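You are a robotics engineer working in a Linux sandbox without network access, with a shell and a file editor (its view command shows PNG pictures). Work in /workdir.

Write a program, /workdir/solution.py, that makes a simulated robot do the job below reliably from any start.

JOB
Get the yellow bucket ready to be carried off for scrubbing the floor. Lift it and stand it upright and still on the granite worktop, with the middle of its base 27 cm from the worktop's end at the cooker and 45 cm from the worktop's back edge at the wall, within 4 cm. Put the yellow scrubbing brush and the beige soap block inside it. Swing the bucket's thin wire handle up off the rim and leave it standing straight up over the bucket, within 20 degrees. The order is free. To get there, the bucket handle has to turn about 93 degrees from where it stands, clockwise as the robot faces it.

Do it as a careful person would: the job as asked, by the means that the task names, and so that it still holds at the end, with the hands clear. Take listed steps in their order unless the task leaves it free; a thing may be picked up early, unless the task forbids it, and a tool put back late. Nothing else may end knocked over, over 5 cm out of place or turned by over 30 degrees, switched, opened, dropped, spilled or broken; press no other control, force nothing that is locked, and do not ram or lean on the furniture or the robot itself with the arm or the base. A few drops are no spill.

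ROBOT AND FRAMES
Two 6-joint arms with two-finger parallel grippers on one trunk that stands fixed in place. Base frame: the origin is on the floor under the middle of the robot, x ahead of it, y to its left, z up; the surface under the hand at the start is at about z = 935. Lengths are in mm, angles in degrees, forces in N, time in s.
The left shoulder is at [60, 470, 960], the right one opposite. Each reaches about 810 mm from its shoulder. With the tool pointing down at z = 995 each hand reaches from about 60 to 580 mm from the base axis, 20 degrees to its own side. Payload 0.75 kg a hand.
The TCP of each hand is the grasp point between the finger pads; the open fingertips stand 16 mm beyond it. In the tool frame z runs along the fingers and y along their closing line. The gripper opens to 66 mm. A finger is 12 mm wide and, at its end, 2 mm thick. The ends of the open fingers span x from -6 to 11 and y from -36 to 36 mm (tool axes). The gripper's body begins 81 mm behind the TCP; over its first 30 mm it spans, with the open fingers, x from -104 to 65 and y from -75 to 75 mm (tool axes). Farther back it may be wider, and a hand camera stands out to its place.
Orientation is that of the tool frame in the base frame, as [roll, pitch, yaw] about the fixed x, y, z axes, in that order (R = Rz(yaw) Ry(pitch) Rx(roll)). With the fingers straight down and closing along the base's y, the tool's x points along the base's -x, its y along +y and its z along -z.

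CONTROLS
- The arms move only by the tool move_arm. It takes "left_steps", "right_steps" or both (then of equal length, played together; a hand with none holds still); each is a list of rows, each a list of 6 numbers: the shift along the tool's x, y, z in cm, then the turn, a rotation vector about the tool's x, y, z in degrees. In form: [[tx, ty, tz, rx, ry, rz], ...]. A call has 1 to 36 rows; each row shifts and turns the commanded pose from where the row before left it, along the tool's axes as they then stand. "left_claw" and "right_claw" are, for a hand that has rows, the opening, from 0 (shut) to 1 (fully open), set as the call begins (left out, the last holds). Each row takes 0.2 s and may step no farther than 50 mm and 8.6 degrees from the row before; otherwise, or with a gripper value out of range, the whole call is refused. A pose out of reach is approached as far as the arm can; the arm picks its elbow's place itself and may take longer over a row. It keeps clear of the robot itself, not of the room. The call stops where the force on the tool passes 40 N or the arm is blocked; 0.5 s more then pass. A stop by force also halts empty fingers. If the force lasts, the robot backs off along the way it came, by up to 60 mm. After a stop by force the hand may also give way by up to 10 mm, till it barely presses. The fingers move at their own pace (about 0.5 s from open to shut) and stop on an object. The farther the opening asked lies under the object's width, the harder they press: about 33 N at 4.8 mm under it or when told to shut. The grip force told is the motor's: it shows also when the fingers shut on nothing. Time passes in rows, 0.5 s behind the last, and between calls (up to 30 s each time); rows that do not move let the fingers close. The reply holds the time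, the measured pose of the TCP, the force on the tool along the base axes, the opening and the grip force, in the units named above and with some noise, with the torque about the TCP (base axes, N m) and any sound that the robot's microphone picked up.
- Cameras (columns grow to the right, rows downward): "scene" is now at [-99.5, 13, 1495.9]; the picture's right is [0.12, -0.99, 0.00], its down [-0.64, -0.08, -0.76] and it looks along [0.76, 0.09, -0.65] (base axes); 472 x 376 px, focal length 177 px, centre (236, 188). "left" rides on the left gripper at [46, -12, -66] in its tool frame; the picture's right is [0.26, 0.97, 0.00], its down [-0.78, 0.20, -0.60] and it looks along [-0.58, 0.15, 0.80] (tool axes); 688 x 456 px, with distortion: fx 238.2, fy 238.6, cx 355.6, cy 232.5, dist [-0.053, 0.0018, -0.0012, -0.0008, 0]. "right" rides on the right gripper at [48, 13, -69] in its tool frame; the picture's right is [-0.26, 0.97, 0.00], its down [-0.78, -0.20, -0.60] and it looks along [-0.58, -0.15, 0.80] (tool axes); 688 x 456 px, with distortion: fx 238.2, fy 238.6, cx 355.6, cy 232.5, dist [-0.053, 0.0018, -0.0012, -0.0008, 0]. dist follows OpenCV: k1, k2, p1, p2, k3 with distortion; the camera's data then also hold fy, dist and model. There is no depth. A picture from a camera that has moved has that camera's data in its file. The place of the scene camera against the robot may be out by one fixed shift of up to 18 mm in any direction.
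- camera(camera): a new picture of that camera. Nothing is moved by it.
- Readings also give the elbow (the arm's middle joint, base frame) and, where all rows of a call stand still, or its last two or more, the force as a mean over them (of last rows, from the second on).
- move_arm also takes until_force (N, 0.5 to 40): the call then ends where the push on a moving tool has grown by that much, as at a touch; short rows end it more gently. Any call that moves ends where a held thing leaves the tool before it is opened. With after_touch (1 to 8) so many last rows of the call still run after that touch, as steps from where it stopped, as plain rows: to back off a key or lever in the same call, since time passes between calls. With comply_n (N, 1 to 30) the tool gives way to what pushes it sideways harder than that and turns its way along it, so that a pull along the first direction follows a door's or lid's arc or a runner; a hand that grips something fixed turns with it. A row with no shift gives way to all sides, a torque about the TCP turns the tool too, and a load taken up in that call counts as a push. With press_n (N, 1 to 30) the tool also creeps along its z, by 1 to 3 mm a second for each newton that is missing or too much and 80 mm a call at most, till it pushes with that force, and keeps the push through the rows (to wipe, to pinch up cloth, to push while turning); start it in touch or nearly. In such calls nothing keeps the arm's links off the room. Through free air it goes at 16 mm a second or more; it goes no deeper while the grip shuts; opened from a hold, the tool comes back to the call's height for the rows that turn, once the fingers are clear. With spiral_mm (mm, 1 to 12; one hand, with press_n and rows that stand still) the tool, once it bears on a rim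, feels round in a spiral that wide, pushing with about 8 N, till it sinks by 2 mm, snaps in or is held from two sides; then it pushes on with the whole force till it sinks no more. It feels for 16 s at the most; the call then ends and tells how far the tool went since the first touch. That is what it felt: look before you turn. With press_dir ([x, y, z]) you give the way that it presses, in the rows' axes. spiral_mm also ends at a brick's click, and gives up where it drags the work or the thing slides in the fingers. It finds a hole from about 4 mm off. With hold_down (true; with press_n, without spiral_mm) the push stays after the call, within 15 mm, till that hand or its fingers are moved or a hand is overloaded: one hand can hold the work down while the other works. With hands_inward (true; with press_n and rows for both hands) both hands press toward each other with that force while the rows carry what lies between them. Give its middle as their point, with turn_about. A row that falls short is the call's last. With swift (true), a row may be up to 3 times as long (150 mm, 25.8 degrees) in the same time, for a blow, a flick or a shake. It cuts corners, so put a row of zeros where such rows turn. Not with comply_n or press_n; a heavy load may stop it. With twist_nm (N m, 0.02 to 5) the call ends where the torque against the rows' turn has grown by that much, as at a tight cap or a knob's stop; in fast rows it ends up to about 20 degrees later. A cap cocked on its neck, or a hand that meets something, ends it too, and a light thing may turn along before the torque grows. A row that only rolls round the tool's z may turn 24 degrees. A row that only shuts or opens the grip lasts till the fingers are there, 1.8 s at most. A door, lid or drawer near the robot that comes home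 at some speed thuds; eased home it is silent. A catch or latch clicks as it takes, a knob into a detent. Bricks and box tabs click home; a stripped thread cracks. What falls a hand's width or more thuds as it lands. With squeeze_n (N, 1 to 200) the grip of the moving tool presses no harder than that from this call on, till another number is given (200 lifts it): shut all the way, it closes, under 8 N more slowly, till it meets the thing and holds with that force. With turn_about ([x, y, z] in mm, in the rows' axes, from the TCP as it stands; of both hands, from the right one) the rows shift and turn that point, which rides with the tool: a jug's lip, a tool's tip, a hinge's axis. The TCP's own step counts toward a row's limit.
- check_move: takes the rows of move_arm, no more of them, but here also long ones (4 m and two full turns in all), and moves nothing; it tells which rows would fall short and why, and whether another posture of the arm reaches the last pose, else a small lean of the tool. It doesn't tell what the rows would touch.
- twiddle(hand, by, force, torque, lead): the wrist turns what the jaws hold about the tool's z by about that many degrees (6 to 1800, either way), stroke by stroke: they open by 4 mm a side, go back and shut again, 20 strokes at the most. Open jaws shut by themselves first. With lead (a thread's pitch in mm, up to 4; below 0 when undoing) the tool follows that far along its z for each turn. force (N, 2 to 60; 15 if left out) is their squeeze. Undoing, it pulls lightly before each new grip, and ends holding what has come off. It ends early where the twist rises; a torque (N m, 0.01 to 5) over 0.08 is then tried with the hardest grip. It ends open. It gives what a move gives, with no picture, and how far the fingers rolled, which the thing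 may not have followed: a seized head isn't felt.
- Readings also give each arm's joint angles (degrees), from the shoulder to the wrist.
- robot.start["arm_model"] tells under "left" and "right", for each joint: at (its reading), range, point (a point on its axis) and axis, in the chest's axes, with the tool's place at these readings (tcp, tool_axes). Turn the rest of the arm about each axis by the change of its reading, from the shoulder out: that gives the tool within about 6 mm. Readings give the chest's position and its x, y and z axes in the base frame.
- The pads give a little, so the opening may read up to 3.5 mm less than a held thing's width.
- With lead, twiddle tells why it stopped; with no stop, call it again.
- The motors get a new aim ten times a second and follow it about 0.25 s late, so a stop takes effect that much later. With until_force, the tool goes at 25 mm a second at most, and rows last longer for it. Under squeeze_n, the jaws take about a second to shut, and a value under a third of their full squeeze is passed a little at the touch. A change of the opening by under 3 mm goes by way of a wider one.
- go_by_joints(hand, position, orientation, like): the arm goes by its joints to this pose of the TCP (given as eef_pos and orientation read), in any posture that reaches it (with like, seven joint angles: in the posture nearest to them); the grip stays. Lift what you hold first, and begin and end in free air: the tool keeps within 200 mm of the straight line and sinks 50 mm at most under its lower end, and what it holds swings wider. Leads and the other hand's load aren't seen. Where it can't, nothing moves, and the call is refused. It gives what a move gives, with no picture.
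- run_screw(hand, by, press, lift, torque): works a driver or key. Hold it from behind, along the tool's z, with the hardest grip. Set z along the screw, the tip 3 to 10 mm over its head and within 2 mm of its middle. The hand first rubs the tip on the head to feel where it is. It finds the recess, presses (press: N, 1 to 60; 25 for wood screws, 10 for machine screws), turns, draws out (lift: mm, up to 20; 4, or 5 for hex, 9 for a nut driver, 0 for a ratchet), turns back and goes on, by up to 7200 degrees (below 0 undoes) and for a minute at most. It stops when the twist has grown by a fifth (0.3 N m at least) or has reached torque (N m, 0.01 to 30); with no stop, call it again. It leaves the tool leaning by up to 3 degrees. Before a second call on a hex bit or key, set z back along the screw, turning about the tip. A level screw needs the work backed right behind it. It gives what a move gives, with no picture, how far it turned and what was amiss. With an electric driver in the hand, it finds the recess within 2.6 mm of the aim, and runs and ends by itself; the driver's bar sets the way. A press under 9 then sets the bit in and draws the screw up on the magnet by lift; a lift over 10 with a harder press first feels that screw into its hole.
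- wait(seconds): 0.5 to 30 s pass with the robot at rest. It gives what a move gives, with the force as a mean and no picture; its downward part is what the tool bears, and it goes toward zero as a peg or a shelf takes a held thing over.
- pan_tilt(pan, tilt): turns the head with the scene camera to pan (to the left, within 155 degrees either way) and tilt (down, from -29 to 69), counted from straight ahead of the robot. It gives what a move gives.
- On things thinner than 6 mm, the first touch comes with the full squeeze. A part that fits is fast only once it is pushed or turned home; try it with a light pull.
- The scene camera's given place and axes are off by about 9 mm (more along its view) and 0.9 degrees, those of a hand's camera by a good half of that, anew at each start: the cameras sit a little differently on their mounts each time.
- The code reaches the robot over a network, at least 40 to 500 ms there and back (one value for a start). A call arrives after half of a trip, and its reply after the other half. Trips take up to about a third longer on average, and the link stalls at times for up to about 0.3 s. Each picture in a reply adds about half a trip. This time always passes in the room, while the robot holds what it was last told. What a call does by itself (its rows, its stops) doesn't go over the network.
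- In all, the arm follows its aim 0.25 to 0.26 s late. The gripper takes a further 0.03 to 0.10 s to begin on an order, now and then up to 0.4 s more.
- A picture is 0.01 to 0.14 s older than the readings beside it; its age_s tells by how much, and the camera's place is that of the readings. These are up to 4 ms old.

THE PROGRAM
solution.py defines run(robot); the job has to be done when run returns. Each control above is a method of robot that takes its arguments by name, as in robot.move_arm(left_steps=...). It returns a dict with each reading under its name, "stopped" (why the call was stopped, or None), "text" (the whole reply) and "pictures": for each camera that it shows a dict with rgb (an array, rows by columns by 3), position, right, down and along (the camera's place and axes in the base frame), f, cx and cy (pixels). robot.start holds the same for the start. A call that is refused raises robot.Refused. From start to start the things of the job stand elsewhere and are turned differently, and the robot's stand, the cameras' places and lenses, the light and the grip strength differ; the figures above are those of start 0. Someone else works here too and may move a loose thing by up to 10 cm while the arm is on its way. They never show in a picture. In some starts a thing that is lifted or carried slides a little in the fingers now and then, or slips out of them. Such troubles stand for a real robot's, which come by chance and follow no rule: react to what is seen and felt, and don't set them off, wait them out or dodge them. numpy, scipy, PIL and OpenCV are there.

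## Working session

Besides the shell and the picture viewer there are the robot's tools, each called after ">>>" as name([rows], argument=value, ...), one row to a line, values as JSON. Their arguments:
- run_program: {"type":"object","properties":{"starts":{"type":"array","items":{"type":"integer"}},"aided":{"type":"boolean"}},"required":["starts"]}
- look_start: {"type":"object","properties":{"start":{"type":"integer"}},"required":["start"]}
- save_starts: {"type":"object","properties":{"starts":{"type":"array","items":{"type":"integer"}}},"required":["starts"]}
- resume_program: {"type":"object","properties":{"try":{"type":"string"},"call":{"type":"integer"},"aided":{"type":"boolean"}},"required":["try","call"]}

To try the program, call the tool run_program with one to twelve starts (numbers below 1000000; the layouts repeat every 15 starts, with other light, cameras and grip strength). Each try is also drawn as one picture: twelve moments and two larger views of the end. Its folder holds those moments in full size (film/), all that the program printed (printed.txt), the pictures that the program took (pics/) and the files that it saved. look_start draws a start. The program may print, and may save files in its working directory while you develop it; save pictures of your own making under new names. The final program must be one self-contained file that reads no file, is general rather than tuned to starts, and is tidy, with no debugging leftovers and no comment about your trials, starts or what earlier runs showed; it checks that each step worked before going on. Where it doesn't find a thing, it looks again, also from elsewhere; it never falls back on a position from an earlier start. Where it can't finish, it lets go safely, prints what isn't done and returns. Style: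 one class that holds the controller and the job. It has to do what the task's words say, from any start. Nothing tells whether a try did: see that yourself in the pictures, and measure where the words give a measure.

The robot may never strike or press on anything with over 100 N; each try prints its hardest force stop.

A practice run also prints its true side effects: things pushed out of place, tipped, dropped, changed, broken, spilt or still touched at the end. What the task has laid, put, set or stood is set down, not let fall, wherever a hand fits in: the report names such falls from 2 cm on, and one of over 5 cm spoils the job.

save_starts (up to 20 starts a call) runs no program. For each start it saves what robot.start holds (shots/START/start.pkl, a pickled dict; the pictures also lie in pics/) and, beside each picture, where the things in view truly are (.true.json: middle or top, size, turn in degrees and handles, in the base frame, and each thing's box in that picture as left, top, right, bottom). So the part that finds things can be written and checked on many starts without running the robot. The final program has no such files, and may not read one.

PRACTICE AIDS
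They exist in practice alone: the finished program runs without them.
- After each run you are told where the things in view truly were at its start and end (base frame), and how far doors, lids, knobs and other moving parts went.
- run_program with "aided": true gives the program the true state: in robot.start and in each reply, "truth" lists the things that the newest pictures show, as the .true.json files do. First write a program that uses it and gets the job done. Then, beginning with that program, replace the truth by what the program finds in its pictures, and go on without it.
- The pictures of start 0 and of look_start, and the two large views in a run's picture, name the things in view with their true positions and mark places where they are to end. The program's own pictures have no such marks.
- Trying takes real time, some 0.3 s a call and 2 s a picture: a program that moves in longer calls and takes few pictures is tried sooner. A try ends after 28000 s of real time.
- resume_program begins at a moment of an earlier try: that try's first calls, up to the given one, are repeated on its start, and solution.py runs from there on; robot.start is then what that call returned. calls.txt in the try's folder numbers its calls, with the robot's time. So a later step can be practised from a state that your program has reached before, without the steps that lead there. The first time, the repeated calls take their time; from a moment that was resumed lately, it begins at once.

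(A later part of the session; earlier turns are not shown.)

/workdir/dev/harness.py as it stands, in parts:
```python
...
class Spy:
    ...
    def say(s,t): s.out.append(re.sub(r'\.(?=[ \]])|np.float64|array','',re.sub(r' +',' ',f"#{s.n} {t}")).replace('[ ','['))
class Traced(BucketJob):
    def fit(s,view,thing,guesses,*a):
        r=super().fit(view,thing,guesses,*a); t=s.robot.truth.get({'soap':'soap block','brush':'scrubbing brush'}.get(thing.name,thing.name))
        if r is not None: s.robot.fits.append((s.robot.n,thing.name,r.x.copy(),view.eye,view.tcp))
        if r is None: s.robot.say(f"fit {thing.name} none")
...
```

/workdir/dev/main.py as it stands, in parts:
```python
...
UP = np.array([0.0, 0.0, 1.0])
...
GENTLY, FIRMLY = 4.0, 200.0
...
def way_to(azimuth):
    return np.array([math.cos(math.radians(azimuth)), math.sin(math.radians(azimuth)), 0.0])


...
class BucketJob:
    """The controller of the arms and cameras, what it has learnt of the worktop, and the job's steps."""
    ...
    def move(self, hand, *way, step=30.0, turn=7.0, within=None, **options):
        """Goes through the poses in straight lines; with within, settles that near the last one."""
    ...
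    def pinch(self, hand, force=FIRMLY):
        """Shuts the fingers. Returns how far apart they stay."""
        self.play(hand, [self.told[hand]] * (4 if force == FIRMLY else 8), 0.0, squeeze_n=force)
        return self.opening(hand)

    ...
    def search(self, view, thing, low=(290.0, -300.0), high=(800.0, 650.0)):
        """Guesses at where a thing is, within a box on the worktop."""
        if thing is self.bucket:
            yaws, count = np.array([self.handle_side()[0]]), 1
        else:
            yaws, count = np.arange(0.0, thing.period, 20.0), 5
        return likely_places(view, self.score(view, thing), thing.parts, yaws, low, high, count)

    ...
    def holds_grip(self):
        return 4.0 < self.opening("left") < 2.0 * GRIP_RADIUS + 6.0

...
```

```bash
cd /workdir/dev && cat > force_lean.py <<'EOF'

_lh = BucketJob.leave_handle
def _leave(s):
    s.n_leave = getattr(s, "n_leave", 0) + 1
    if s.n_leave == 1 and s.holds_grip():
        s.pinch("left", GENTLY)
        s.move("left", (s.meant["left"][0] + 24.0 * way_to(s.bucket.x[3]) - 2.0 * UP, s.meant["left"][1]), step=8.0)
    s.robot.say("LEAVE"); _lh(s)
BucketJob.leave_handle = _leave
EOF
cat main.py harness.py force_lean.py > ../solution.py; python -m py_compile ../solution.py
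```

```text
(no output)
```

>>> run_program(starts=[3032,3044,3046,3051], aided=true)

```text
start 3032: the program ran to its end; ended at 348 s after 172 calls; force stops 0; side effects: none; picture: runs/034_start3032/film.png
truly, at the start (base frame, mm): bucket middle [523.0, -45.0, 1055.0], turned -74.0 degrees; far worktop top [510.0, 170.0, 949.0], turned -90.0 degrees; scrubbing brush middle [579.0, 289.0, 991.0], turned -34.0 degrees; soap block middle [386.0, 355.0, 968.0], turned 180.0 degrees; bucket handle middle [421.0, -74.0, 1139.0], turned to 93.0 degrees (shut 93.0, open -93.0); front left burner knob middle [318.0, -473.0, 832.0], turned to 0.0 degrees (shut 0.0, open 180.0); back left burner knob middle [318.0, -545.0, 832.0], turned to 0.0 degrees (shut 0.0, open 180.0); oven dial middle [318.0, -340.0, 832.0], turned to 0.0 degrees (shut 0.0, open 240.0); middle burner knob middle [318.0, -618.0, 832.0], turned to 0.0 degrees (shut 0.0, open 180.0); cooker glass lid middle [542.0, -675.0, 940.0], turned to -0.0 degrees (shut 0.0, open 90.0); oven light button middle [323.0, -750.0, 850.0], slid to -0.0 (shut 0.0, open 3.0)
truly, at the end (base frame, mm): bucket middle [504.0, 35.0, 1055.0], turned -123.0 degrees; far worktop top [510.0, 170.0, 949.0], turned -90.0 degrees; scrubbing brush middle [502.0, 39.0, 1032.0], turned -70.0 degrees; soap block middle [498.0, 42.0, 971.0], turned 109.0 degrees; bucket handle middle [500.0, 38.0, 1251.0], turned to 2.8 degrees (shut 93.0, open -93.0); front left burner knob middle [318.0, -473.0, 832.0], turned to 0.0 degrees (shut 0.0, open 180.0); back left burner knob middle [318.0, -545.0, 832.0], turned to 0.0 degrees (shut 0.0, open 180.0); oven dial middle [318.0, -340.0, 832.0],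 turned to 0.0 degrees (shut 0.0, open 240.0); middle burner knob middle [318.0, -618.0, 832.0], turned to 0.0 degrees (shut 0.0, open 180.0); cooker glass lid middle [542.0, -675.0, 940.0], turned to -0.0 degrees (shut 0.0, open 90.0); oven light button middle [323.0, -750.0, 850.0], slid to -0.0 (shut 0.0, open 3.0)
truly, parts that move: bucket handle turns from 93 (shut) to -93 (open) degrees: 93 at the start, -5.8 to 93 on the way, 2.8 at the end; front left burner knob turns from 0 (shut) to 180 (open) degrees: 0 at the start, 0 to 0 on the way, 0 at the end; back left burner knob turns from 0 (shut) to 180 (open) degrees: 0 at the start, 0 to 0 on the way, 0 at the end; oven dial turns from 0 (shut) to 240 (open) degrees: 0 at the start, 0 to 0 on the way, 0 at the end; middle burner knob turns from 0 (shut) to 180 (open) degrees: 0 at the start, 0 to 0 on the way, 0 at the end; cooker glass lid turns from 0 (shut) to 90 (open) degrees: -0 at the start, -0 to -0 on the way, -0 at the end; oven light button slides from 0 (shut) to 3 (open) mm: -0 at the start, -0 to -0 on the way, -0 at the end; top green drawer slides from 0 (shut) to 390 (open) mm: 0 at the start, 0 to 0 on the way, 0 at the end
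floor 300 [29. 91.]
floor 324 [ 55. 491.]
The bucket stands ready.
 B[504,35,1055]y-123t0 S[498,42,971]y109t0 R[502,39,1032]y-70t0 H3

start 3044: the program ran to its end; ended at 338 s after 183 calls; force stops 0; side effects: none; picture: runs/034_start3044/film.png
truly, at the start (base frame, mm): bucket middle [480.0, -69.0, 1055.0], turned 90.0 degrees; far worktop top [510.0, 220.0, 949.0], turned -90.0 degrees; scrubbing brush middle [530.0, 324.0, 991.0], turned 20.0 degrees; soap block middle [392.0, 309.0, 968.0], turned 84.0 degrees; back left burner knob middle [318.0, -495.0, 832.0], turned to 0.0 degrees (shut 0.0, open 180.0); front left burner knob middle [318.0, -423.0, 832.0], turned to 0.0 degrees (shut 0.0, open 180.0); middle burner knob middle [318.0, -568.0, 832.0], turned to 0.0 degrees (shut 0.0, open 180.0); cooker glass lid middle [542.0, -625.0, 940.0], turned to -0.0 degrees (shut 0.0, open 90.0); oven dial middle [318.0, -290.0, 832.0], turned to 0.0 degrees (shut 0.0, open 240.0); oven light button middle [323.0, -700.0, 850.0], slid to -0.0 (shut 0.0, open 3.0)
truly, at the end (base frame, mm): bucket middle [509.0, 92.0, 1055.0], turned -173.0 degrees; far worktop top [510.0, 220.0, 949.0], turned -90.0 degrees; scrubbing brush middle [507.0, 96.0, 1032.0], turned -43.0 degrees; soap block middle [504.0, 98.0, 971.0], turned -42.0 degrees; bucket handle middle [509.0, 88.0, 1251.0], turned to -1.9 degrees (shut 93.0, open -93.0); back left burner knob middle [318.0, -495.0, 832.0], turned to 0.0 degrees (shut 0.0, open 180.0); front left burner knob middle [318.0, -423.0, 832.0], turned to 0.0 degrees (shut 0.0, open 180.0); middle burner knob middle [318.0, -568.0, 832.0], turned to 0.0 degrees (shut 0.0, open 180.0); cooker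 glass lid middle [542.0, -625.0, 940.0], turned to -0.0 degrees (shut 0.0, open 90.0); oven dial middle [318.0, -290.0, 832.0], turned to 0.0 degrees (shut 0.0, open 240.0); oven light button middle [323.0, -700.0, 850.0], slid to -0.0 (shut 0.0, open 3.0)
truly, parts that move: back left burner knob turns from 0 (shut) to 180 (open) degrees: 0 at the start, 0 to 0 on the way, 0 at the end; front left burner knob turns from 0 (shut) to 180 (open) degrees: 0 at the start, 0 to 0 on the way, 0 at the end; middle burner knob turns from 0 (shut) to 180 (open) degrees: 0 at the start, 0 to 0 on the way, 0 at the end; cooker glass lid turns from 0 (shut) to 90 (open) degrees: -0 at the start, -0 to -0 on the way, -0 at the end; oven dial turns from 0 (shut) to 240 (open) degrees: 0 at the start, 0 to 0 on the way, 0 at the end; oven light button slides from 0 (shut) to 3 (open) mm: -0 at the start, -0 to -0 on the way, -0 at the end; bucket handle turns from 93 (shut) to -93 (open) degrees: 93 at the start, -2.8 to 93 on the way, -1.9 at the end; top green drawer slides from 0 (shut) to 390 (open) mm: 0 at the start, 0 to 0 on the way, 0 at the end
Trying again: stopped in row 4 (left hand): the held thing left the tool; the commanded pose is now the measured one
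floor 311 [ 32. 109.]
floor 303 [ 58. 486.]
The bucket stands ready.
 B[509,92,1055]y-173t0 S[504,98,971]y-42t0 R[507,96,1032]y-43t0 H-2

start 3046: the program ran to its end; ended at 298 s after 129 calls; force stops 0; side effects: none; picture: runs/034_start3046/film.png
truly, at the start (base frame, mm): bucket middle [543.0, -84.0, 1055.0], turned -90.0 degrees; far worktop top [460.0, 170.0, 949.0], turned -90.0 degrees; scrubbing brush middle [543.0, 310.0, 991.0], turned -1.0 degrees; soap block middle [385.0, 255.0, 968.0], turned -176.0 degrees; bucket handle middle [437.0, -85.0, 1139.0], turned to 93.0 degrees (shut 93.0, open -93.0); front left burner knob middle [268.0, -473.0, 832.0], turned to 0.0 degrees (shut 0.0, open 180.0); back left burner knob middle [268.0, -545.0, 832.0], turned to 0.0 degrees (shut 0.0, open 180.0); oven dial middle [268.0, -340.0, 832.0], turned to 0.0 degrees (shut 0.0, open 240.0); cooker glass lid middle [492.0, -675.0, 940.0], turned to -0.0 degrees (shut 0.0, open 90.0); middle burner knob middle [268.0, -618.0, 832.0], turned to 0.0 degrees (shut 0.0, open 180.0); coffee cup middle [692.0, 636.0, 1196.0], turned 71.0 degrees
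truly, at the end (base frame, mm): bucket middle [452.0, 45.0, 1055.0], turned -126.0 degrees; far worktop top [460.0, 170.0, 949.0], turned -90.0 degrees; scrubbing brush middle [458.0, 48.0, 1032.0], turned -59.0 degrees; soap block middle [449.0, 53.0, 971.0], turned 122.0 degrees; bucket handle middle [452.0, 44.0, 1251.0], turned to -0.5 degrees (shut 93.0, open -93.0); front left burner knob middle [268.0, -473.0, 832.0], turned to 0.0 degrees (shut 0.0, open 180.0); back left burner knob middle [268.0, -545.0, 832.0], turned to 0.0 degrees (shut 0.0, open 180.0); oven dial middle [268.0, -340.0, 832.0], turned to 0.0 degrees (shut 0.0, open 240.0); cooker glass lid middle [492.0, -675.0, 940.0], turned to -0.0 degrees (shut 0.0, open 90.0); middle burner knob middle [268.0, -618.0, 832.0], turned to 0.0 degrees (shut 0.0, open 180.0); coffee cup middle [692.0, 636.0, 1196.0], turned 71.0 degrees
truly, parts that move: bucket handle turns from 93 (shut) to -93 (open) degrees: 93 at the start, -1.5 to 93 on the way, -0.5 at the end; front left burner knob turns from 0 (shut) to 180 (open) degrees: 0 at the start, 0 to 0 on the way, 0 at the end; back left burner knob turns from 0 (shut) to 180 (open) degrees: 0 at the start, 0 to 0 on the way, 0 at the end; oven dial turns from 0 (shut) to 240 (open) degrees: 0 at the start, 0 to 0 on the way, 0 at the end; cooker glass lid turns from 0 (shut) to 90 (open) degrees: -0 at the start, -0 to -0 on the way, -0 at the end; middle burner knob turns from 0 (shut) to 180 (open) degrees: 0 at the start, 0 to 0 on the way, 0 at the end; top green drawer slides from 0 (shut) to 390 (open) mm: 0 at the start, 0 to 0 on the way, 0 at the end
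floor 264 [ 40. 118.]
floor 268 [ 62. 531.]
The bucket stands ready.
 B[452,45,1055]y-126t0 S[449,53,971]y122t0 R[458,48,1032]y-59t0 H-0

start 3051: the program ran to its end; ended at 223 s after 117 calls; force stops 0; side effects: none; picture: runs/034_start3051/film.png
truly, at the start (base frame, mm): bucket middle [502.0, -136.0, 1055.0], turned 80.0 degrees; far worktop top [460.0, 120.0, 949.0], turned -90.0 degrees; scrubbing brush middle [571.0, 310.0, 991.0], turned -116.0 degrees; soap block middle [419.0, 319.0, 968.0], turned -143.0 degrees; front left burner knob middle [268.0, -523.0, 832.0], turned to 0.0 degrees (shut 0.0, open 180.0); oven dial middle [268.0, -390.0, 832.0], turned to 0.0 degrees (shut 0.0, open 240.0); back left burner knob middle [268.0, -595.0, 832.0], turned to 0.0 degrees (shut 0.0, open 180.0); middle burner knob middle [268.0, -668.0, 832.0], turned to 0.0 degrees (shut 0.0, open 180.0); cooker glass lid middle [492.0, -725.0, 940.0], turned to -0.0 degrees (shut 0.0, open 90.0); coffee cup middle [692.0, 586.0, 1196.0], turned 71.0 degrees; coffee cup middle [691.0, 619.0, 1051.0], turned 7.0 degrees; microwave time dial middle [621.0, 763.0, 1119.0], turned to -0.0 degrees (shut 0.0, open 330.0)
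truly, at the end (base frame, mm): bucket middle [450.0, 0.0, 1055.0], turned -174.0 degrees; far worktop top [460.0, 120.0, 949.0], turned -90.0 degrees; scrubbing brush middle [448.0, 2.0, 1032.0], turned 132.0 degrees; bucket handle middle [448.0, 16.0, 1250.0], turned to 8.5 degrees (shut 93.0, open -93.0); front left burner knob middle [268.0, -523.0, 832.0], turned to 0.0 degrees (shut 0.0, open 180.0); oven dial middle [268.0, -390.0, 832.0], turned to 0.0 degrees (shut 0.0, open 240.0); back left burner knob middle [268.0, -595.0, 832.0], turned to 0.0 degrees (shut 0.0, open 180.0); middle burner knob middle [268.0, -668.0, 832.0], turned to 0.0 degrees (shut 0.0, open 180.0); cooker glass lid middle [492.0, -725.0, 940.0], turned to -0.0 degrees (shut 0.0, open 90.0); coffee cup middle [692.0, 586.0, 1196.0], turned 71.0 degrees; coffee cup middle [691.0, 619.0, 1051.0], turned 7.0 degrees
truly, parts that move: front left burner knob turns from 0 (shut) to 180 (open) degrees: 0 at the start, 0 to 0 on the way, 0 at the end; oven dial turns from 0 (shut) to 240 (open) degrees: 0 at the start, 0 to 0 on the way, 0 at the end; back left burner knob turns from 0 (shut) to 180 (open) degrees: 0 at the start, 0 to 0 on the way, 0 at the end; middle burner knob turns from 0 (shut) to 180 (open) degrees: 0 at the start, 0 to 0 on the way, 0 at the end; cooker glass lid turns from 0 (shut) to 90 (open) degrees: -0 at the start, -0 to -0 on the way, -0 at the end; microwave time dial turns from 0 (shut) to 330 (open) degrees: -0 at the start, -0 to -0 on the way, -0 at the end; bucket handle turns from 93 (shut) to -93 (open) degrees: 93 at the start, -1.4 to 93 on the way, 8.5 at the end; top green drawer slides from 0 (shut) to 390 (open) mm: 0 at the start, 0 to 0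 on the way, 0 at the end
floor 298 [30. 93.]
floor 287 [ 65. 550.]
The bucket stands ready.
 B[450,0,1055]y-174t0 S[443,1,971]y130t0 R[448,2,1032]y132t0 H8
```

```bash
cd /workdir/runs && for r in 034_*; do echo == $r; awk '/ LEAVE/{f=1} f' $r/trace.txt | grep -v "mounts\|fit bucket" | sed 's/ S\[[^ ]*//; s/ R\[[^ ]*//' | cut -c1-120 | awk '/LEAVE/{n=8} n>0{print; n--}'; done; grep -n -B6 -A8 "left the tool" 034_start3044/trace.txt | cut -c1-170 | head -40
```

```text
== 034_start3032
#133 LEAVE
#134 l4 [481 57 1249] e=[1 2 -1] w=36.3 H25
#135 l14 [400 93 1215] e=[0 1 -1] w=36.0 B[499,41,1055]y-123t0 H57
#136 l7 [339 121 1257] e=[1 0 -1] w=36.0 H93
#137 l25 [301 470 1159] e=[1 0 1] w=36.0 
#138 goal [497 52] bucket [497 44] handle [153 1] up False
#138 finish []
#138 plan_swing -> (0, -1)
#167 LEAVE
#168 l4 [510 50 1258] e=[-1 0 0] w=35.6 B[504,35,1055]y-123t0 H3
#169 l14 [432 92 1221] e=[0 1 0] w=35.6 
#170 l7 [369 124 1258] e=[-1 -1 -0] w=35.6 
#171 l28 [301 472 1160] e=[1 2 2] w=35.6 
#172 goal [496 57] bucket [499 43] handle [153 1] up True
== 034_start3044
#148 LEAVE
#149 l4 [498 114 1251] e=[-2 -0 1] w=36.3 H25
#150 l14 [486 202 1211] e=[-1 -1 -1] w=36.3 B[507,98,1055]y-173t0 H60
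#151 l7 [476 274 1248] e=[-1 1 -1] w=36.3 H93
#152 l13 [299 470 1159] e=[-2 -0 1] w=36.3 
#153 goal [500 107] bucket [503 103] handle [99 1] up False
#153 finish []
#153 plan_swing -> (0, -1)
#178 LEAVE
#179 l4 [509 82 1254] e=[-1 -3 2] w=35.5 
#180 l14 [496 172 1216] e=[0 -2 1] w=35.5 
#181 l7 [487 244 1251] e=[1 -1 0] w=35.5 
#182 l13 [297 471 1159] e=[-3 1 1] w=35.5 
#183 goal [502 105] bucket [506 96] handle [99 1] up True
== 034_start3046
#94 LEAVE
#95 l4 [434 46 1260] e=[-1 3 1] w=36.5 H26
#96 l14 [357 87 1220] e=[1 2 0] w=36.5 B[444,56,1055]y-122t0 H58
#97 l7 [292 122 1251] e=[1 2 0] w=36.5 B[443,56,1055]y-122t0 H93
#98 l28 [303 471 1158] e=[3 0 1] w=36.5 
#99 goal [442 45] bucket [439 51] handle [152 2] up False
#99 finish []
#99 plan_swing -> (0, 1)
#124 LEAVE
#125 l4 [460 26 1262] e=[2 1 1] w=35.9 B[452,45,1055]y-126t0
#126 l14 [381 72 1222] e=[1 2 0] w=35.9 
#127 l7 [318 106 1254] e=[1 0 -1] w=35.9 
#128 l26 [302 470 1159] e=[2 0 1] w=35.9 
#129 goal [442 41] bucket [448 37] handle [149 3] up True
== 034_start3051
#112 LEAVE
#113 l4 [442 17 1258] e=[-0 1 -0] w=35.9 
#114 l14 [429 106 1221] e=[0 1 1] w=35.9 
#115 l7 [419 177 1254] e=[1 -0 1] w=35.9 
#116 l12 [304 468 1158] e=[3 -2 0] w=35.9 
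#117 goal [441 11] bucket [441 10] handle [99 2] up True
29-#19 fit bucket hand q0.65 err=[0 5 -11] yaw -2 tilt [-1 -0]
30-#20 l4 [367 30 1172] e=[1 0 -1] w=55.9 
31-#21 fit bucket hand q0.70 err=[0 4 -9] yaw 1 tilt [-2 0]
32-#21 plan_rim_carry -> ('left', [160, 50, 1, 0], 20)
33-#22 l6 [358 -8 1140] e=[1 1 -2] w=55.9 
34-#23 l4 [358 -9 1138] e=[0 0 -3] w=15.4 B[460,-39,1055]y177t0 H92
35:#24 l4 [358 -10 1178] e=[-1 -0 0] w=0.0 stopped in row 4 (left hand): the held thing left the tool; the commanB[459,-48,1055]y173t0 H93
36-#25 l4 [358 -10 1177] e=[-0 0 -0] w=55.9 
37-#26 l7 [362 46 1251] e=[-3 3 8] w=55.9 
38:#26 TROUBLE in carry_by_rim: stopped in row 4 (left hand): the held thing left the tool; the commanded pose is now the measured one
39-#27 l19 [299 473 1158] e=[-1 3 -0] w=55.9 
40-#28 fit bucket scene q0.93 err=[-3 4 0] yaw 4 tilt [0 0]
41-#28 fit soap scene q0.81 err=[-1 -3 0] yaw -2 tilt [-0 0]
42-#28 fit brush scene q0.95 err=[-15 -8 -0] yaw 0 tilt [0 -0]
43-#28 goal [497 102] bucket [456 -44] handle [85 4] up False
44-#28 carry_by_rim []
45-#28 plan_rim_carry -> ('left', [160, 50, 1, 0], 20)
46-#29 l19 [369 50 1212] e=[-3 4 5] w=55.9 
```

```bash
cd /workdir/dev && cat > force_away.py <<'EOF'

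_lh = BucketJob.leave_handle
def _leave(s):
    s.n_leave = getattr(s, "n_leave", 0) + 1
    if s.n_leave == 1 and s.holds_grip():
        s.pinch("left", GENTLY)
        s.move("left", (s.meant["left"][0] - 26.0 * way_to(s.bucket.x[3]) - 2.0 * UP, s.meant["left"][1]), step=8.0)
    s.robot.say("LEAVE"); _lh(s)
BucketJob.leave_handle = _leave
EOF
cat main.py harness.py force_away.py > ../solution.py; python -m py_compile ../solution.py
```

```text
(no output)
```

>>> run_program(starts=[3000,3046,3051,3017], aided=true)

```text
start 3000: the program ran to its end; ended at 308 s after 146 calls; force stops 0; side effects: none; picture: runs/035_start3000/film.png
truly, at the start (base frame, mm): bucket middle [470.0, -140.0, 1055.0], turned 180.0 degrees; far worktop top [510.0, 170.0, 949.0], turned -90.0 degrees; scrubbing brush middle [575.0, 287.0, 991.0], turned 91.0 degrees; soap block middle [439.0, 344.0, 968.0], turned -25.0 degrees; bucket handle middle [470.0, -34.0, 1139.0], turned to 93.0 degrees (shut 93.0, open -93.0); front left burner knob middle [318.0, -473.0, 832.0], turned to 0.0 degrees (shut 0.0, open 180.0); back left burner knob middle [318.0, -545.0, 832.0], turned to 0.0 degrees (shut 0.0, open 180.0); oven dial middle [318.0, -340.0, 832.0], turned to 0.0 degrees (shut 0.0, open 240.0); middle burner knob middle [318.0, -618.0, 832.0], turned to 0.0 degrees (shut 0.0, open 180.0); cooker glass lid middle [542.0, -675.0, 940.0], turned to -0.0 degrees (shut 0.0, open 90.0); oven light button middle [323.0, -750.0, 850.0], slid to -0.0 (shut 0.0, open 3.0)
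truly, at the end (base frame, mm): bucket middle [495.0, 43.0, 1055.0], turned 102.0 degrees; far worktop top [510.0, 170.0, 949.0], turned -90.0 degrees; scrubbing brush middle [503.0, 41.0, 1032.0], turned 26.0 degrees; bucket handle middle [496.0, 44.0, 1251.0], turned to 0.5 degrees (shut 93.0, open -93.0); front left burner knob middle [318.0, -473.0, 832.0], turned to 0.0 degrees (shut 0.0, open 180.0); back left burner knob middle [318.0, -545.0, 832.0], turned to 0.0 degrees (shut 0.0, open 180.0); oven dial middle [318.0, -340.0, 832.0], turned to 0.0 degrees (shut 0.0, open 240.0); middle burner knob middle [318.0, -618.0, 832.0], turned to 0.0 degrees (shut 0.0, open 180.0); cooker glass lid middle [542.0, -675.0, 940.0], turned to -0.0 degrees (shut 0.0, open 90.0); oven light button middle [323.0, -750.0, 850.0], slid to -0.0 (shut 0.0, open 3.0)
truly, parts that move: bucket handle turns from 93 (shut) to -93 (open) degrees: 93 at the start, -93 to 93 on the way, 0.5 at the end; front left burner knob turns from 0 (shut) to 180 (open) degrees: 0 at the start, 0 to 0 on the way, 0 at the end; back left burner knob turns from 0 (shut) to 180 (open) degrees: 0 at the start, 0 to 0 on the way, 0 at the end; oven dial turns from 0 (shut) to 240 (open) degrees: 0 at the start, 0 to 0 on the way, 0 at the end; middle burner knob turns from 0 (shut) to 180 (open) degrees: 0 at the start, 0 to 0 on the way, 0 at the end; cooker glass lid turns from 0 (shut) to 90 (open) degrees: -0 at the start, -0 to -0 on the way, -0 at the end; oven light button slides from 0 (shut) to 3 (open) mm: -0 at the start, -0 to -0 on the way, -0 at the end; top green drawer slides from 0 (shut) to 390 (open) mm: 0 at the start, 0 to 0 on the way, 0 at the end
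floor 198 [ 36. 104.]
floor 213 [ 62. 504.]
Trying again: the hand cannot get under the handle
The bucket stands ready.
 B[495,43,1055]y102t0 S[446,125,971]y-40t0 R[503,41,1032]y26t0 H0

start 3046: the program ran to its end; ended at 408 s after 174 calls; force stops 0; side effects: none; picture: runs/035_start3046/film.png
truly, at the start (base frame, mm): bucket middle [543.0, -84.0, 1055.0], turned -90.0 degrees; far worktop top [460.0, 170.0, 949.0], turned -90.0 degrees; scrubbing brush middle [543.0, 310.0, 991.0], turned -1.0 degrees; soap block middle [385.0, 255.0, 968.0], turned -176.0 degrees; bucket handle middle [437.0, -85.0, 1139.0], turned to 93.0 degrees (shut 93.0, open -93.0); front left burner knob middle [268.0, -473.0, 832.0], turned to 0.0 degrees (shut 0.0, open 180.0); back left burner knob middle [268.0, -545.0, 832.0], turned to 0.0 degrees (shut 0.0, open 180.0); oven dial middle [268.0, -340.0, 832.0], turned to 0.0 degrees (shut 0.0, open 240.0); cooker glass lid middle [492.0, -675.0, 940.0], turned to -0.0 degrees (shut 0.0, open 90.0); middle burner knob middle [268.0, -618.0, 832.0], turned to 0.0 degrees (shut 0.0, open 180.0); coffee cup middle [692.0, 636.0, 1196.0], turned 71.0 degrees
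truly, at the end (base frame, mm): bucket middle [448.0, 53.0, 1055.0], turned 4.0 degrees; far worktop top [460.0, 170.0, 949.0], turned -90.0 degrees; scrubbing brush middle [449.0, 54.0, 1032.0], turned 65.0 degrees; soap block middle [448.0, 45.0, 971.0], turned -113.0 degrees; bucket handle middle [448.0, 44.0, 1251.0], turned to 4.9 degrees (shut 93.0, open -93.0); front left burner knob middle [268.0, -473.0, 832.0], turned to 0.0 degrees (shut 0.0, open 180.0); back left burner knob middle [268.0, -545.0, 832.0], turned to 0.0 degrees (shut 0.0, open 180.0); oven dial middle [268.0, -340.0, 832.0], turned to 0.0 degrees (shut 0.0, open 240.0); cooker glass lid middle [492.0, -675.0, 940.0], turned to -0.0 degrees (shut 0.0, open 90.0); middle burner knob middle [268.0, -618.0, 832.0], turned to 0.0 degrees (shut 0.0, open 180.0); coffee cup middle [692.0, 636.0, 1196.0], turned 71.0 degrees
truly, parts that move: bucket handle turns from 93 (shut) to -93 (open) degrees: 93 at the start, -93 to 93 on the way, 4.9 at the end; front left burner knob turns from 0 (shut) to 180 (open) degrees: 0 at the start, 0 to 0 on the way, 0 at the end; back left burner knob turns from 0 (shut) to 180 (open) degrees: 0 at the start, 0 to 0 on the way, 0 at the end; oven dial turns from 0 (shut) to 240 (open) degrees: 0 at the start, 0 to 0 on the way, 0 at the end; cooker glass lid turns from 0 (shut) to 90 (open) degrees: -0 at the start, -0 to -0 on the way, -0 at the end; middle burner knob turns from 0 (shut) to 180 (open) degrees: 0 at the start, 0 to 0 on the way, 0 at the end; top green drawer slides from 0 (shut) to 390 (open) mm: 0 at the start, 0 to 0 on the way, 0 at the end
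floor 264 [ 40. 118.]
floor 254 [ 65. 531.]
Trying again: the hand cannot get under the handle
Trying again: the left hand cannot reach there
Trying again: the hand cannot get under the handle
Trying again: the left hand cannot reach there
Trying again: the hand cannot get under the handle
The bucket stands ready.
 B[448,53,1055]y4t0 S[448,45,971]y-113t0 R[449,54,1032]y65t0 H5

start 3051: the program ran to its end; ended at 324 s after 165 calls; force stops 0; side effects: none; picture: runs/035_start3051/film.png
truly, at the start (base frame, mm): bucket middle [502.0, -136.0, 1055.0], turned 80.0 degrees; far worktop top [460.0, 120.0, 949.0], turned -90.0 degrees; scrubbing brush middle [571.0, 310.0, 991.0], turned -116.0 degrees; soap block middle [419.0, 319.0, 968.0], turned -143.0 degrees; front left burner knob middle [268.0, -523.0, 832.0], turned to 0.0 degrees (shut 0.0, open 180.0); oven dial middle [268.0, -390.0, 832.0], turned to 0.0 degrees (shut 0.0, open 240.0); back left burner knob middle [268.0, -595.0, 832.0], turned to 0.0 degrees (shut 0.0, open 180.0); middle burner knob middle [268.0, -668.0, 832.0], turned to 0.0 degrees (shut 0.0, open 180.0); cooker glass lid middle [492.0, -725.0, 940.0], turned to -0.0 degrees (shut 0.0, open 90.0); coffee cup middle [692.0, 586.0, 1196.0], turned 71.0 degrees; coffee cup middle [691.0, 619.0, 1051.0], turned 7.0 degrees; microwave time dial middle [621.0, 763.0, 1119.0], turned to -0.0 degrees (shut 0.0, open 330.0)
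truly, at the end (base frame, mm): bucket middle [443.0, -3.0, 1055.0], turned 99.0 degrees; far worktop top [460.0, 120.0, 949.0], turned -90.0 degrees; scrubbing brush middle [441.0, -2.0, 1032.0], turned 43.0 degrees; bucket handle middle [446.0, -3.0, 1251.0], turned to 1.8 degrees (shut 93.0, open -93.0); front left burner knob middle [268.0, -523.0, 832.0], turned to 0.0 degrees (shut 0.0, open 180.0); oven dial middle [268.0, -390.0, 832.0], turned to 0.0 degrees (shut 0.0, open 240.0); back left burner knob middle [268.0, -595.0, 832.0], turned to 0.0 degrees (shut 0.0, open 180.0); middle burner knob middle [268.0, -668.0, 832.0], turned to 0.0 degrees (shut 0.0, open 180.0); cooker glass lid middle [492.0, -725.0, 940.0], turned to -0.0 degrees (shut 0.0, open 90.0); coffee cup middle [692.0, 586.0, 1196.0], turned 71.0 degrees; coffee cup middle [691.0, 619.0, 1051.0], turned 7.0 degrees
truly, parts that move: front left burner knob turns from 0 (shut) to 180 (open) degrees: 0 at the start, 0 to 0 on the way, 0 at the end; oven dial turns from 0 (shut) to 240 (open) degrees: 0 at the start, 0 to 0 on the way, 0 at the end; back left burner knob turns from 0 (shut) to 180 (open) degrees: 0 at the start, 0 to 0 on the way, 0 at the end; middle burner knob turns from 0 (shut) to 180 (open) degrees: 0 at the start, 0 to 0 on the way, 0 at the end; cooker glass lid turns from 0 (shut) to 90 (open) degrees: -0 at the start, -0 to -0 on the way, -0 at the end; microwave time dial turns from 0 (shut) to 330 (open) degrees: -0 at the start, -0 to -0 on the way, -0 at the end; bucket handle turns from 93 (shut) to -93 (open) degrees: 93 at the start, -93 to 93 on the way, 1.8 at the end; top green drawer slides from 0 (shut) to 390 (open) mm: 0 at the start, 0 to 0 on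 the way, 0 at the end
floor 292 [ 33. 102.]
floor 293 [ 66. 545.]
Trying again: the hand cannot get under the handle
Trying again: the left hand cannot reach there
Trying again: the hand cannot get under the handle
The bucket stands ready.
 B[443,-3,1055]y99t0 S[444,1,971]y43t0 R[441,-2,1032]y43t0 H2

start 3017: the program ran to its end; ended at 550 s after 255 calls; force stops 0; side effects: none; picture: runs/035_start3017/film.png
truly, at the start (base frame, mm): bucket middle [523.0, -45.0, 1055.0], turned -74.0 degrees; far worktop top [510.0, 170.0, 949.0], turned -90.0 degrees; scrubbing brush middle [579.0, 289.0, 991.0], turned -34.0 degrees; soap block middle [386.0, 355.0, 968.0], turned 180.0 degrees; bucket handle middle [421.0, -74.0, 1139.0], turned to 93.0 degrees (shut 93.0, open -93.0); front left burner knob middle [318.0, -473.0, 832.0], turned to 0.0 degrees (shut 0.0, open 180.0); back left burner knob middle [318.0, -545.0, 832.0], turned to 0.0 degrees (shut 0.0, open 180.0); oven dial middle [318.0, -340.0, 832.0], turned to 0.0 degrees (shut 0.0, open 240.0); middle burner knob middle [318.0, -618.0, 832.0], turned to 0.0 degrees (shut 0.0, open 180.0); cooker glass lid middle [542.0, -675.0, 940.0], turned to -0.0 degrees (shut 0.0, open 90.0); oven light button middle [323.0, -750.0, 850.0], slid to -0.0 (shut 0.0, open 3.0)
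truly, at the end (base frame, mm): bucket middle [499.0, 48.0, 1055.0], turned 34.0 degrees; far worktop top [510.0, 170.0, 949.0], turned -90.0 degrees; scrubbing brush middle [505.0, 47.0, 1032.0], turned 90.0 degrees; soap block middle [498.0, 40.0, 971.0], turned -90.0 degrees; bucket handle middle [503.0, 42.0, 1251.0], turned to 4.1 degrees (shut 93.0, open -93.0); front left burner knob middle [318.0, -473.0, 832.0], turned to 0.0 degrees (shut 0.0, open 180.0); back left burner knob middle [318.0, -545.0, 832.0], turned to 0.0 degrees (shut 0.0, open 180.0); oven dial middle [318.0, -340.0, 832.0], turned to 0.0 degrees (shut 0.0, open 240.0); middle burner knob middle [318.0, -618.0, 832.0], turned to 0.0 degrees (shut 0.0, open 180.0); cooker glass lid middle [542.0, -675.0, 940.0], turned to -0.0 degrees (shut 0.0, open 90.0); oven light button middle [323.0, -750.0, 850.0], slid to -0.0 (shut 0.0, open 3.0)
truly, parts that move: bucket handle turns from 93 (shut) to -93 (open) degrees: 93 at the start, -93 to 93 on the way, 4.1 at the end; front left burner knob turns from 0 (shut) to 180 (open) degrees: 0 at the start, 0 to 0 on the way, 0 at the end; back left burner knob turns from 0 (shut) to 180 (open) degrees: 0 at the start, 0 to 0 on the way, 0 at the end; oven dial turns from 0 (shut) to 240 (open) degrees: 0 at the start, 0 to 0 on the way, 0 at the end; middle burner knob turns from 0 (shut) to 180 (open) degrees: 0 at the start, 0 to 0 on the way, 0 at the end; cooker glass lid turns from 0 (shut) to 90 (open) degrees: -0 at the start, -0 to -0 on the way, -0 at the end; oven light button slides from 0 (shut) to 3 (open) mm: -0 at the start, -0 to -0 on the way, -0 at the end; top green drawer slides from 0 (shut) to 390 (open) mm: 0 at the start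, 0 to 0 on the way, 0 at the end
floor 287 [ 35. 118.]
floor 306 [ 58. 499.]
Trying again: the hand cannot get under the handle
Trying again: stopped in row 4 (left hand): the held thing left the tool; the commanded pose is now the measured one
Trying again: the left hand cannot reach there
Trying again: the hand cannot get under the handle
Trying again: the bucket has been moved
Trying again: the left hand cannot reach there
Trying again: the hand cannot get under the handle
The bucket stands ready.
 B[499,48,1055]y34t0 S[498,40,971]y-90t0 R[505,47,1032]y90t0 H4
```

```bash
cd /workdir/runs && for r in 035_start3046; do echo == $r; awk '/ LEAVE/{f=1} f' $r/trace.txt | grep -v "mounts" | sed 's/ S\[[^ ]*//; s/ R\[[^ ]*//' | cut -c1-130 | head -75; done
```

```text
== 035_start3046
#95 LEAVE
#96 l4 [478 18 1260] e=[-0 1 1] w=36.2 B[456,45,1055]y-118t0 H-93
#97 l14 [398 60 1221] e=[-1 1 2] w=36.2 
#98 l7 [333 93 1251] e=[-0 1 0] w=36.2 
#99 l26 [304 470 1159] e=[3 0 1] w=36.2 
#100 fit bucket scene q0.94 err=[-5 -5 0] yaw -2 tilt [-0 0]
#100 goal [442 44] bucket [451 40] handle [-27 3] up False
#100 finish []
#100 TROUBLE in plan_swing: the hand cannot get under the handle
#100 TROUBLE in finish: the hand cannot get under the handle
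#101 fit bucket scene q0.94 err=[-5 -5 0] yaw 178 tilt [-0 0]
#101 goal [442 43] bucket [451 40] handle [-27 4] up False
#101 carry_by_rim []
#101 plan_rim_carry -> ('left', [150, 40, -1, 0], 90)
#102 l34 [378 134 1218] e=[3 -1 -0] w=56.4 
#103 fit bucket hand q0.90 err=[3 -4 -4] yaw -179 tilt [-6 0]
#104 l4 [378 134 1217] e=[3 -1 -1] w=56.4 
#105 l2 [380 142 1233] e=[3 -2 -0] w=56.4 
#105 TROUBLE in carry_by_rim: the left hand cannot reach there
#106 l20 [304 470 1158] e=[3 -0 1] w=56.4 
#107 fit bucket scene q0.93 err=[0 -4 -0] yaw -178 tilt [-0 -0]
#107 goal [446 45] bucket [456 41] handle [-27 5] up False
#107 finish []
#107 TROUBLE in plan_swing: the hand cannot get under the handle
#107 TROUBLE in finish: the hand cannot get under the handle
#108 fit bucket scene q0.93 err=[0 -5 -0] yaw -179 tilt [-0 -0]
#108 goal [446 45] bucket [456 40] handle [-27 5] up False
#108 carry_by_rim []
#108 plan_rim_carry -> ('left', [160, 40, -1, 0], 70)
#109 l21 [369 116 1219] e=[2 -1 -1] w=56.4 
#110 fit bucket hand q0.88 err=[3 -3 -3] yaw -179 tilt [-6 0]
#111 l4 [368 96 1183] e=[2 -1 -2] w=56.4 
#112 l2 [366 97 1184] e=[1 0 -1] w=56.4 
#113 fit bucket hand q0.78 err=[0 -5 -4] yaw -180 tilt [-6 1]
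#113 plan_rim_carry -> ('left', [160, 40, -1, 0], 70)
#114 l6 [357 70 1143] e=[1 2 -0] w=56.4 
#115 l4 [358 70 1143] e=[2 3 -1] w=5.7 B[455,29,1055]y-127t0
#116 l4 [361 66 1166] e=[3 -0 -13] w=5.1 B[450,29,1069]y-127t5
#117 l25 [321 10 1169] e=[-2 -1 -10] w=5.7 B[392,90,1066]y-58t3
#118 l8 [319 13 1156] e=[-4 2 15] w=5.1 B[395,92,1055]y-59t0
#119 l4 [321 16 1152] e=[-3 5 11] w=55.9 
#120 l7 [279 24 1211] e=[0 1 -3] w=55.9 
#121 l30 [304 471 1158] e=[4 0 1] w=55.9 
#122 fit bucket scene q0.94 err=[4 -5 1] yaw -170 tilt [-0 0]
#122 goal [447 45] bucket [399 87] handle [41 7] up False
#122 finish []
#122 plan_swing -> (-35, -1)
#123 l17 [491 235 1207] e=[3 0 1] w=65.9 
#124 fit bucket hand q0.66 err=[-1 7 -0] yaw -177 tilt [-6 -1]
#124 LEAVE
#125 l4 [491 235 1208] e=[3 -0 1] w=65.9 
#126 l4 [494 266 1232] e=[3 -0 1] w=65.9 
#126 TROUBLE in finish: the left hand cannot reach there
#127 l20 [304 471 1158] e=[4 0 1] w=65.9 
#128 fit bucket scene q0.95 err=[1 2 1] yaw -176 tilt [-0 0]
#128 goal [444 52] bucket [396 94] handle [35 7] up False
#128 finish []
#128 TROUBLE in plan_swing: the hand cannot get under the handle
#128 TROUBLE in finish: the hand cannot get under the handle
#129 fit bucket scene q0.94 err=[1 2 1] yaw -176 tilt [-0 0]
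#129 goal [444 52] bucket [396 94] handle [35 8] up False
#129 carry_by_rim []
#129 plan_rim_carry -> ('left', [150, 40, -1, 0], 70)
#130 l29 [327 185 1223] e=[2 -1 4] w=55.9 
#131 fit bucket hand q0.85 err=[4 -1 -4] yaw -177 tilt [-5 -0]
#132 l4 [321 162 1183] e=[3 -0 -1] w=55.9 
#133 l2 [320 162 1183] e=[2 0 -2] w=55.9 
#134 l2 [318 162 1184] e=[0 0 0] w=55.9 
#135 fit bucket hand q0.82 err=[2 -2 -4] yaw -177 tilt [-6 -0]
#135 plan_rim_carry -> ('left', [150, 40, -1, 0], 70)
#136 l6 [303 134 1142] e=[0 0 -1] w=55.9 
#137 l4 [303 134 1142] e=[-0 0 -2] w=5.9 B[398,90,1055]y-59t0
#138 l4 [306 132 1167] e=[2 -1 -12] w=4.9 B[387,84,1069]y-65t7
#139 l25 [304 15 1167] e=[-3 -1 -11] w=5.1 B[378,87,1063]y4t6
#140 l8 [302 17 1153] e=[-5 1 13] w=4.6 B[383,89,1055]y6t0
```

```bash
cd /workdir/runs && for r in 035_start3051 035_start3017; do echo == $r; awk '/ LEAVE/{f=1} f' $r/trace.txt | grep "goal\|TROUBLE\|plan_\|carry_by" | cut -c1-130 | head -45; done
```

```text
== 035_start3051
#114 goal [441 10] bucket [444 -6] handle [-80 2] up False
#114 TROUBLE in plan_swing: the hand cannot get under the handle
#114 TROUBLE in finish: the hand cannot get under the handle
#115 goal [441 10] bucket [445 -6] handle [-79 2] up False
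#115 carry_by_rim []
#115 plan_rim_carry -> ('left', [100, -40, 1, 0], -80)
#119 TROUBLE in carry_by_rim: the left hand cannot reach there
#121 goal [440 9] bucket [443 -6] handle [-77 3] up False
#121 TROUBLE in plan_swing: the hand cannot get under the handle
#121 TROUBLE in finish: the hand cannot get under the handle
#122 goal [440 9] bucket [443 -6] handle [-76 2] up False
#122 carry_by_rim []
#122 plan_rim_carry -> ('left', [90, -40, 1, 0], -60)
#126 plan_rim_carry -> ('left', [90, -40, 1, 0], -70)
#135 goal [429 8] bucket [343 73] handle [-148 3] up False
#135 plan_swing -> (30, 1)
#165 goal [440 12] bucket [433 9] handle [-168 2] up True
== 035_start3017
#128 goal [492 56] bucket [502 49] handle [-19 3] up False
#128 TROUBLE in plan_swing: the hand cannot get under the handle
#128 TROUBLE in finish: the hand cannot get under the handle
#129 goal [492 56] bucket [502 49] handle [-19 3] up False
#129 carry_by_rim []
#129 plan_rim_carry -> ('left', [170, 40, -1, 0], 70)
#134 plan_rim_carry -> ('left', [170, 40, -1, 0], 80)
#143 goal [493 59] bucket [432 142] handle [59 4] up False
#143 plan_swing -> (-20, -1)
#165 TROUBLE in stand_handle: stopped in row 4 (left hand): the held thing left the tool; the commanded pose is now the measured o
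#167 TROUBLE in finish: stopped in row 4 (left hand): the held thing left the tool; the commanded pose is now the measured one
#169 goal [502 68] bucket [471 227] handle [54 11] up False
#169 plan_swing -> (-30, -1)
#177 TROUBLE in finish: the left hand cannot reach there
#179 goal [495 72] bucket [464 231] handle [15 29] up False
#179 TROUBLE in plan_swing: the hand cannot get under the handle
#179 TROUBLE in finish: the hand cannot get under the handle
#180 goal [495 72] bucket [464 231] handle [17 28] up False
#180 carry_by_rim []
#180 plan_rim_carry -> ('left', [170, 40, -1, 0], 90)
#187 TROUBLE in carry_by_rim: the bucket has been moved
#189 goal [494 85] bucket [463 244] handle [52 14] up False
#189 plan_swing -> (-30, -1)
#198 TROUBLE in finish: the left hand cannot reach there
#200 goal [492 81] bucket [461 240] handle [35 29] up False
#200 TROUBLE in plan_swing: the hand cannot get under the handle
#200 TROUBLE in finish: the hand cannot get under the handle
#201 goal [492 81] bucket [461 240] handle [32 30] up False
#201 carry_by_rim []
#201 plan_rim_carry -> ('left', [170, 25, -1, 0], 70)
#207 plan_rim_carry -> ('left', [170, 25, -1, 0], 60)
#216 goal [490 66] bucket [434 118] handle [119 4] up False
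#216 plan_swing -> (0, -1)
#255 goal [492 66] bucket [492 64] handle [123 3] up True
```

```bash
cd /workdir/runs && awk '/^#143 /{f=1} /^#180 /{f=0} f' 035_start3017/trace.txt | sed 's/ S\[[^ ]*//; s/ R\[[^ ]*//' | cut -c1-150
```

```text
#143 fit bucket scene q0.92 err=[-3 8 0] yaw -176 tilt [-0 0]
#143 goal [493 59] bucket [432 142] handle [59 4] up False
#143 finish []
#143 plan_swing -> (-20, -1)
#144 l17 [501 318 1200] e=[2 3 1] w=66.0
#145 fit bucket hand q0.61 err=[-5 26 11] yaw -178 tilt [9 2]
#146 l5 [493 302 1185] e=[1 3 -0] w=66.0 
#147 l2 [492 299 1185] e=[-0 -0 -1] w=66.0 
#148 fit bucket hand q0.56 err=[-0 20 8] yaw -177 tilt [9 2]
#149 l4 [494 259 1167] e=[-2 1 3] w=66.0 
#150 l2 [496 257 1161] e=[1 -0 -3] w=66.0 
#151 l2 [496 257 1162] e=[1 -1 -2] w=66.0 
#152 l2 [495 257 1165] e=[-1 -0 0] w=66.0 
#153 fit bucket hand q0.43 err=[1 21 7] yaw -179 tilt [10 2]
#154 grip -> [435 146 965 55 10 2]
#155 l8 [493 232 1178] e=[-0 1 0] w=66.0 
#156 l13 [483 214 1245] e=[0 2 2] w=66.0 B[435,130,1055]y-36t0 H-60
#156 stand_handle [(-20, -1)]
#157 fit bucket hand q0.67 err=[12 26 7] yaw 178 tilt [12 -1]
#158 l4 [494 221 1232] e=[0 1 1] w=66.0 H-70
#159 l2 [495 221 1229] e=[1 1 -2] w=66.0 H-71
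#160 l2 [494 220 1232] e=[1 0 1] w=66.0 H-69
#161 l8 [492 219 1235] e=[-1 -0 4] w=12.2 H-54
#162 l9 [483 206 1244] e=[11 18 -12] w=9.9 stopped in row 6 (left hand): the held thing left the tool; the commanB[435,131,1055]y-36t0 H-47
#163 l4 [472 194 1259] e=[1 5 4] w=10.2 B[436,132,1055]y-35t0 H-36
#164 l9 [456 171 1264] e=[10 19 0] w=5.8 stopped in row 7 (left hand): the held thing left the tool; the commanB[436,133,1055]y-34t0 H-30
#165 l4 [444 155 1270] e=[-2 3 6] w=3.7 stopped in row 4 (left hand): the held thing left the tool; the commanB[437,135,1055]y-33t0 H-25
#165 TROUBLE in stand_handle: stopped in row 4 (left hand): the held thing left the tool; the commanded pose is now the measured one
#165 LEAVE
#166 l4 [444 156 1270] e=[0 1 0] w=66.0 H-30
#167 l7 [460 234 1272] e=[-3 1 5] w=66.0 B[446,150,1055]y-30t0 H-48
#167 TROUBLE in finish: stopped in row 4 (left hand): the held thing left the tool; the commanded pose is now the measured one
#168 l23 [301 470 1159] e=[0 0 1] w=66.0 B[465,212,1055]y-27t0 H-93
#169 fit bucket scene q0.91 err=[6 15 0] yaw 172 tilt [-0 0]
#169 goal [502 68] bucket [471 227] handle [54 11] up False
#169 finish []
#169 plan_swing -> (-30, -1)
#170 l27 [533 406 1192] e=[-2 4 4] w=66.0 
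#171 fit bucket hand q0.64 err=[-5 28 9] yaw 170 tilt [10 4]
#172 l5 [536 371 1186] e=[-2 3 6] w=66.0 
#173 l2 [536 368 1185] e=[-2 -1 4] w=66.0 
#174 l2 [538 368 1182] e=[0 -0 1] w=66.0 
#175 fit bucket hand q0.43 err=[-6 21 7] yaw 167 tilt [10 6]
#175 LEAVE
#176 l4 [538 368 1182] e=[0 -0 1] w=66.0 
#177 l5 [542 412 1200] e=[1 0 -0] w=66.0 
#177 TROUBLE in finish: the left hand cannot reach there
#178 l27 [299 470 1159] e=[-1 0 2] w=66.0 
#179 fit bucket scene q0.91 err=[-1 19 0] yaw 129 tilt [-0 0]
#179 goal [495 72] bucket [464 231] handle [15 29] up False
#179 finish []
#179 TROUBLE in plan_swing: the hand cannot get under the handle
#179 TROUBLE in finish: the hand cannot get under the handle
```

```bash
cd /workdir/runs && cat > ../dev/astray.py <<'EOF'
import glob,re,math
out=[]
for f in sorted(glob.glob('/workdir/runs/0[123]*/trace.txt')):
    L=open(f).read().split('\n')
    for i,l in enumerate(L):
        m=re.search(r'bucket \[(-?\d+) (-?\d+)\] handle \[(-?\d+) (\d+)\] up False',l)
        if m and ' finish' in L[i+1]:
            x,y,h,d=map(int,m.groups()); a=abs((h-math.degrees(math.atan2(470-y,60-x))+180)%360-180)
            res='ok'
            for k in L[i+1:]:
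                if 'TROUBLE' in k: res=k.split('TROUBLE in')[1][:50]; break
                if ' goal ' in k: break
            out.append((round(a),f.split('/')[3],L[i+2].split('->')[-1][:12],res))
for o in sorted(out):
    if o[0]>40 or o[3]!='ok': print(o)
print(len(out))
EOF
python ../dev/astray.py
```

```text
(24, '016_start1', ' (0, 1)', " haul: the fingers do not hold the handle's grip")
(24, '016_start9', ' (0, 1)', " haul: the fingers do not hold the handle's grip")
(25, '017_start1', ' (0, 1)', ' stand_handle: the bucket has been moved')
(25, '017_start9', ' (0, 1)', ' stand_handle: the bucket has been moved')
(26, '017_start1', ' (0, 1)', " haul: the fingers do not hold the handle's grip")
(26, '021_start4', ' (0, -1)', ' finish: forced')
(28, '017_start1', ' (0, 1)', " haul: the fingers do not hold the handle's grip")
(29, '032_start3032', ' (0, 1)', ' survey: the head does not see enough of the workt')
(31, '017_start1', ' (0, 1)', " stand_handle: the fingers do not hold the handle'")
(36, '015_start2', ' (0, 1)', ' stand_handle: the bucket is not where it was')
(41, '034_start3044', ' (0, -1)', 'ok')
(45, '020_start1087', ' (0, -1)', 'ok')
(46, '018_start6', ' (0, -1)', 'ok')
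(46, '032_start4501', ' (0, 1)', 'ok')
(47, '019_start9', ' (0, 1)', 'ok')
(48, '017_start6', ' (0, -1)', 'ok')
(49, '032_start3036', ' (0, -1)', 'ok')
(50, '017_start7', ' (0, -1)', ' stand_handle: the bucket has been moved')
(52, '021_start9', ' (5, 1)', ' finish: the bucket has been moved')
(53, '021_start9', ' (0, 1)', ' finish: forced')
(53, '025_start3006', ' (-5, -1)', 'ok')
(55, '033_start3051', ' (-5, -1)', 'ok')
(56, '032_start4501', ' (-5, -1)', 'ok')
(63, '016_start4', ' (-15, -1)', ' stand_handle: stopped in row 18 (left hand): the ')
(65, '016_start4', ' (-15, -1)', 'ok')
(80, '035_start3017', ' (-20, -1)', ' stand_handle: stopped in row 4 (left hand): the h')
(82, '035_start3000', ' (25, 1)', 'ok')
(87, '035_start3051', ' (30, 1)', 'ok')
(91, '035_start3046', ' (-35, -1)', ' finish: the left hand cannot reach there')
(95, '035_start3017', ' (-30, -1)', ' finish: the left hand cannot reach there')
(97, '035_start3046', '#128 TROUBLE', ' plan_swing: the hand cannot get under the handle')
(99, '035_start3017', ' (-30, -1)', ' finish: the left hand cannot reach there')
(115, '035_start3017', '#200 TROUBLE', ' plan_swing: the hand cannot get under the handle')
(134, '032_start4501', '#155 TROUBLE', ' plan_swing: the hand cannot get under the handle')
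(134, '035_start3017', '#179 TROUBLE', ' plan_swing: the hand cannot get under the handle')
(151, '035_start3051', '#114 TROUBLE', ' plan_swing: the hand cannot get under the handle')
(154, '035_start3051', '#121 TROUBLE', ' plan_swing: the hand cannot get under the handle')
(155, '035_start3017', '#128 TROUBLE', ' plan_swing: the hand cannot get under the handle')
(159, '035_start3046', '#100 TROUBLE', ' plan_swing: the hand cannot get under the handle')
(160, '035_start3046', '#107 TROUBLE', ' plan_swing: the hand cannot get under the handle')
(166, '035_start3000', '#99 TROUBLE ', ' plan_swing: the hand cannot get under the handle')
(180, '032_start4501', '#109 TROUBLE', ' plan_swing: the hand cannot get under the handle')
95
```

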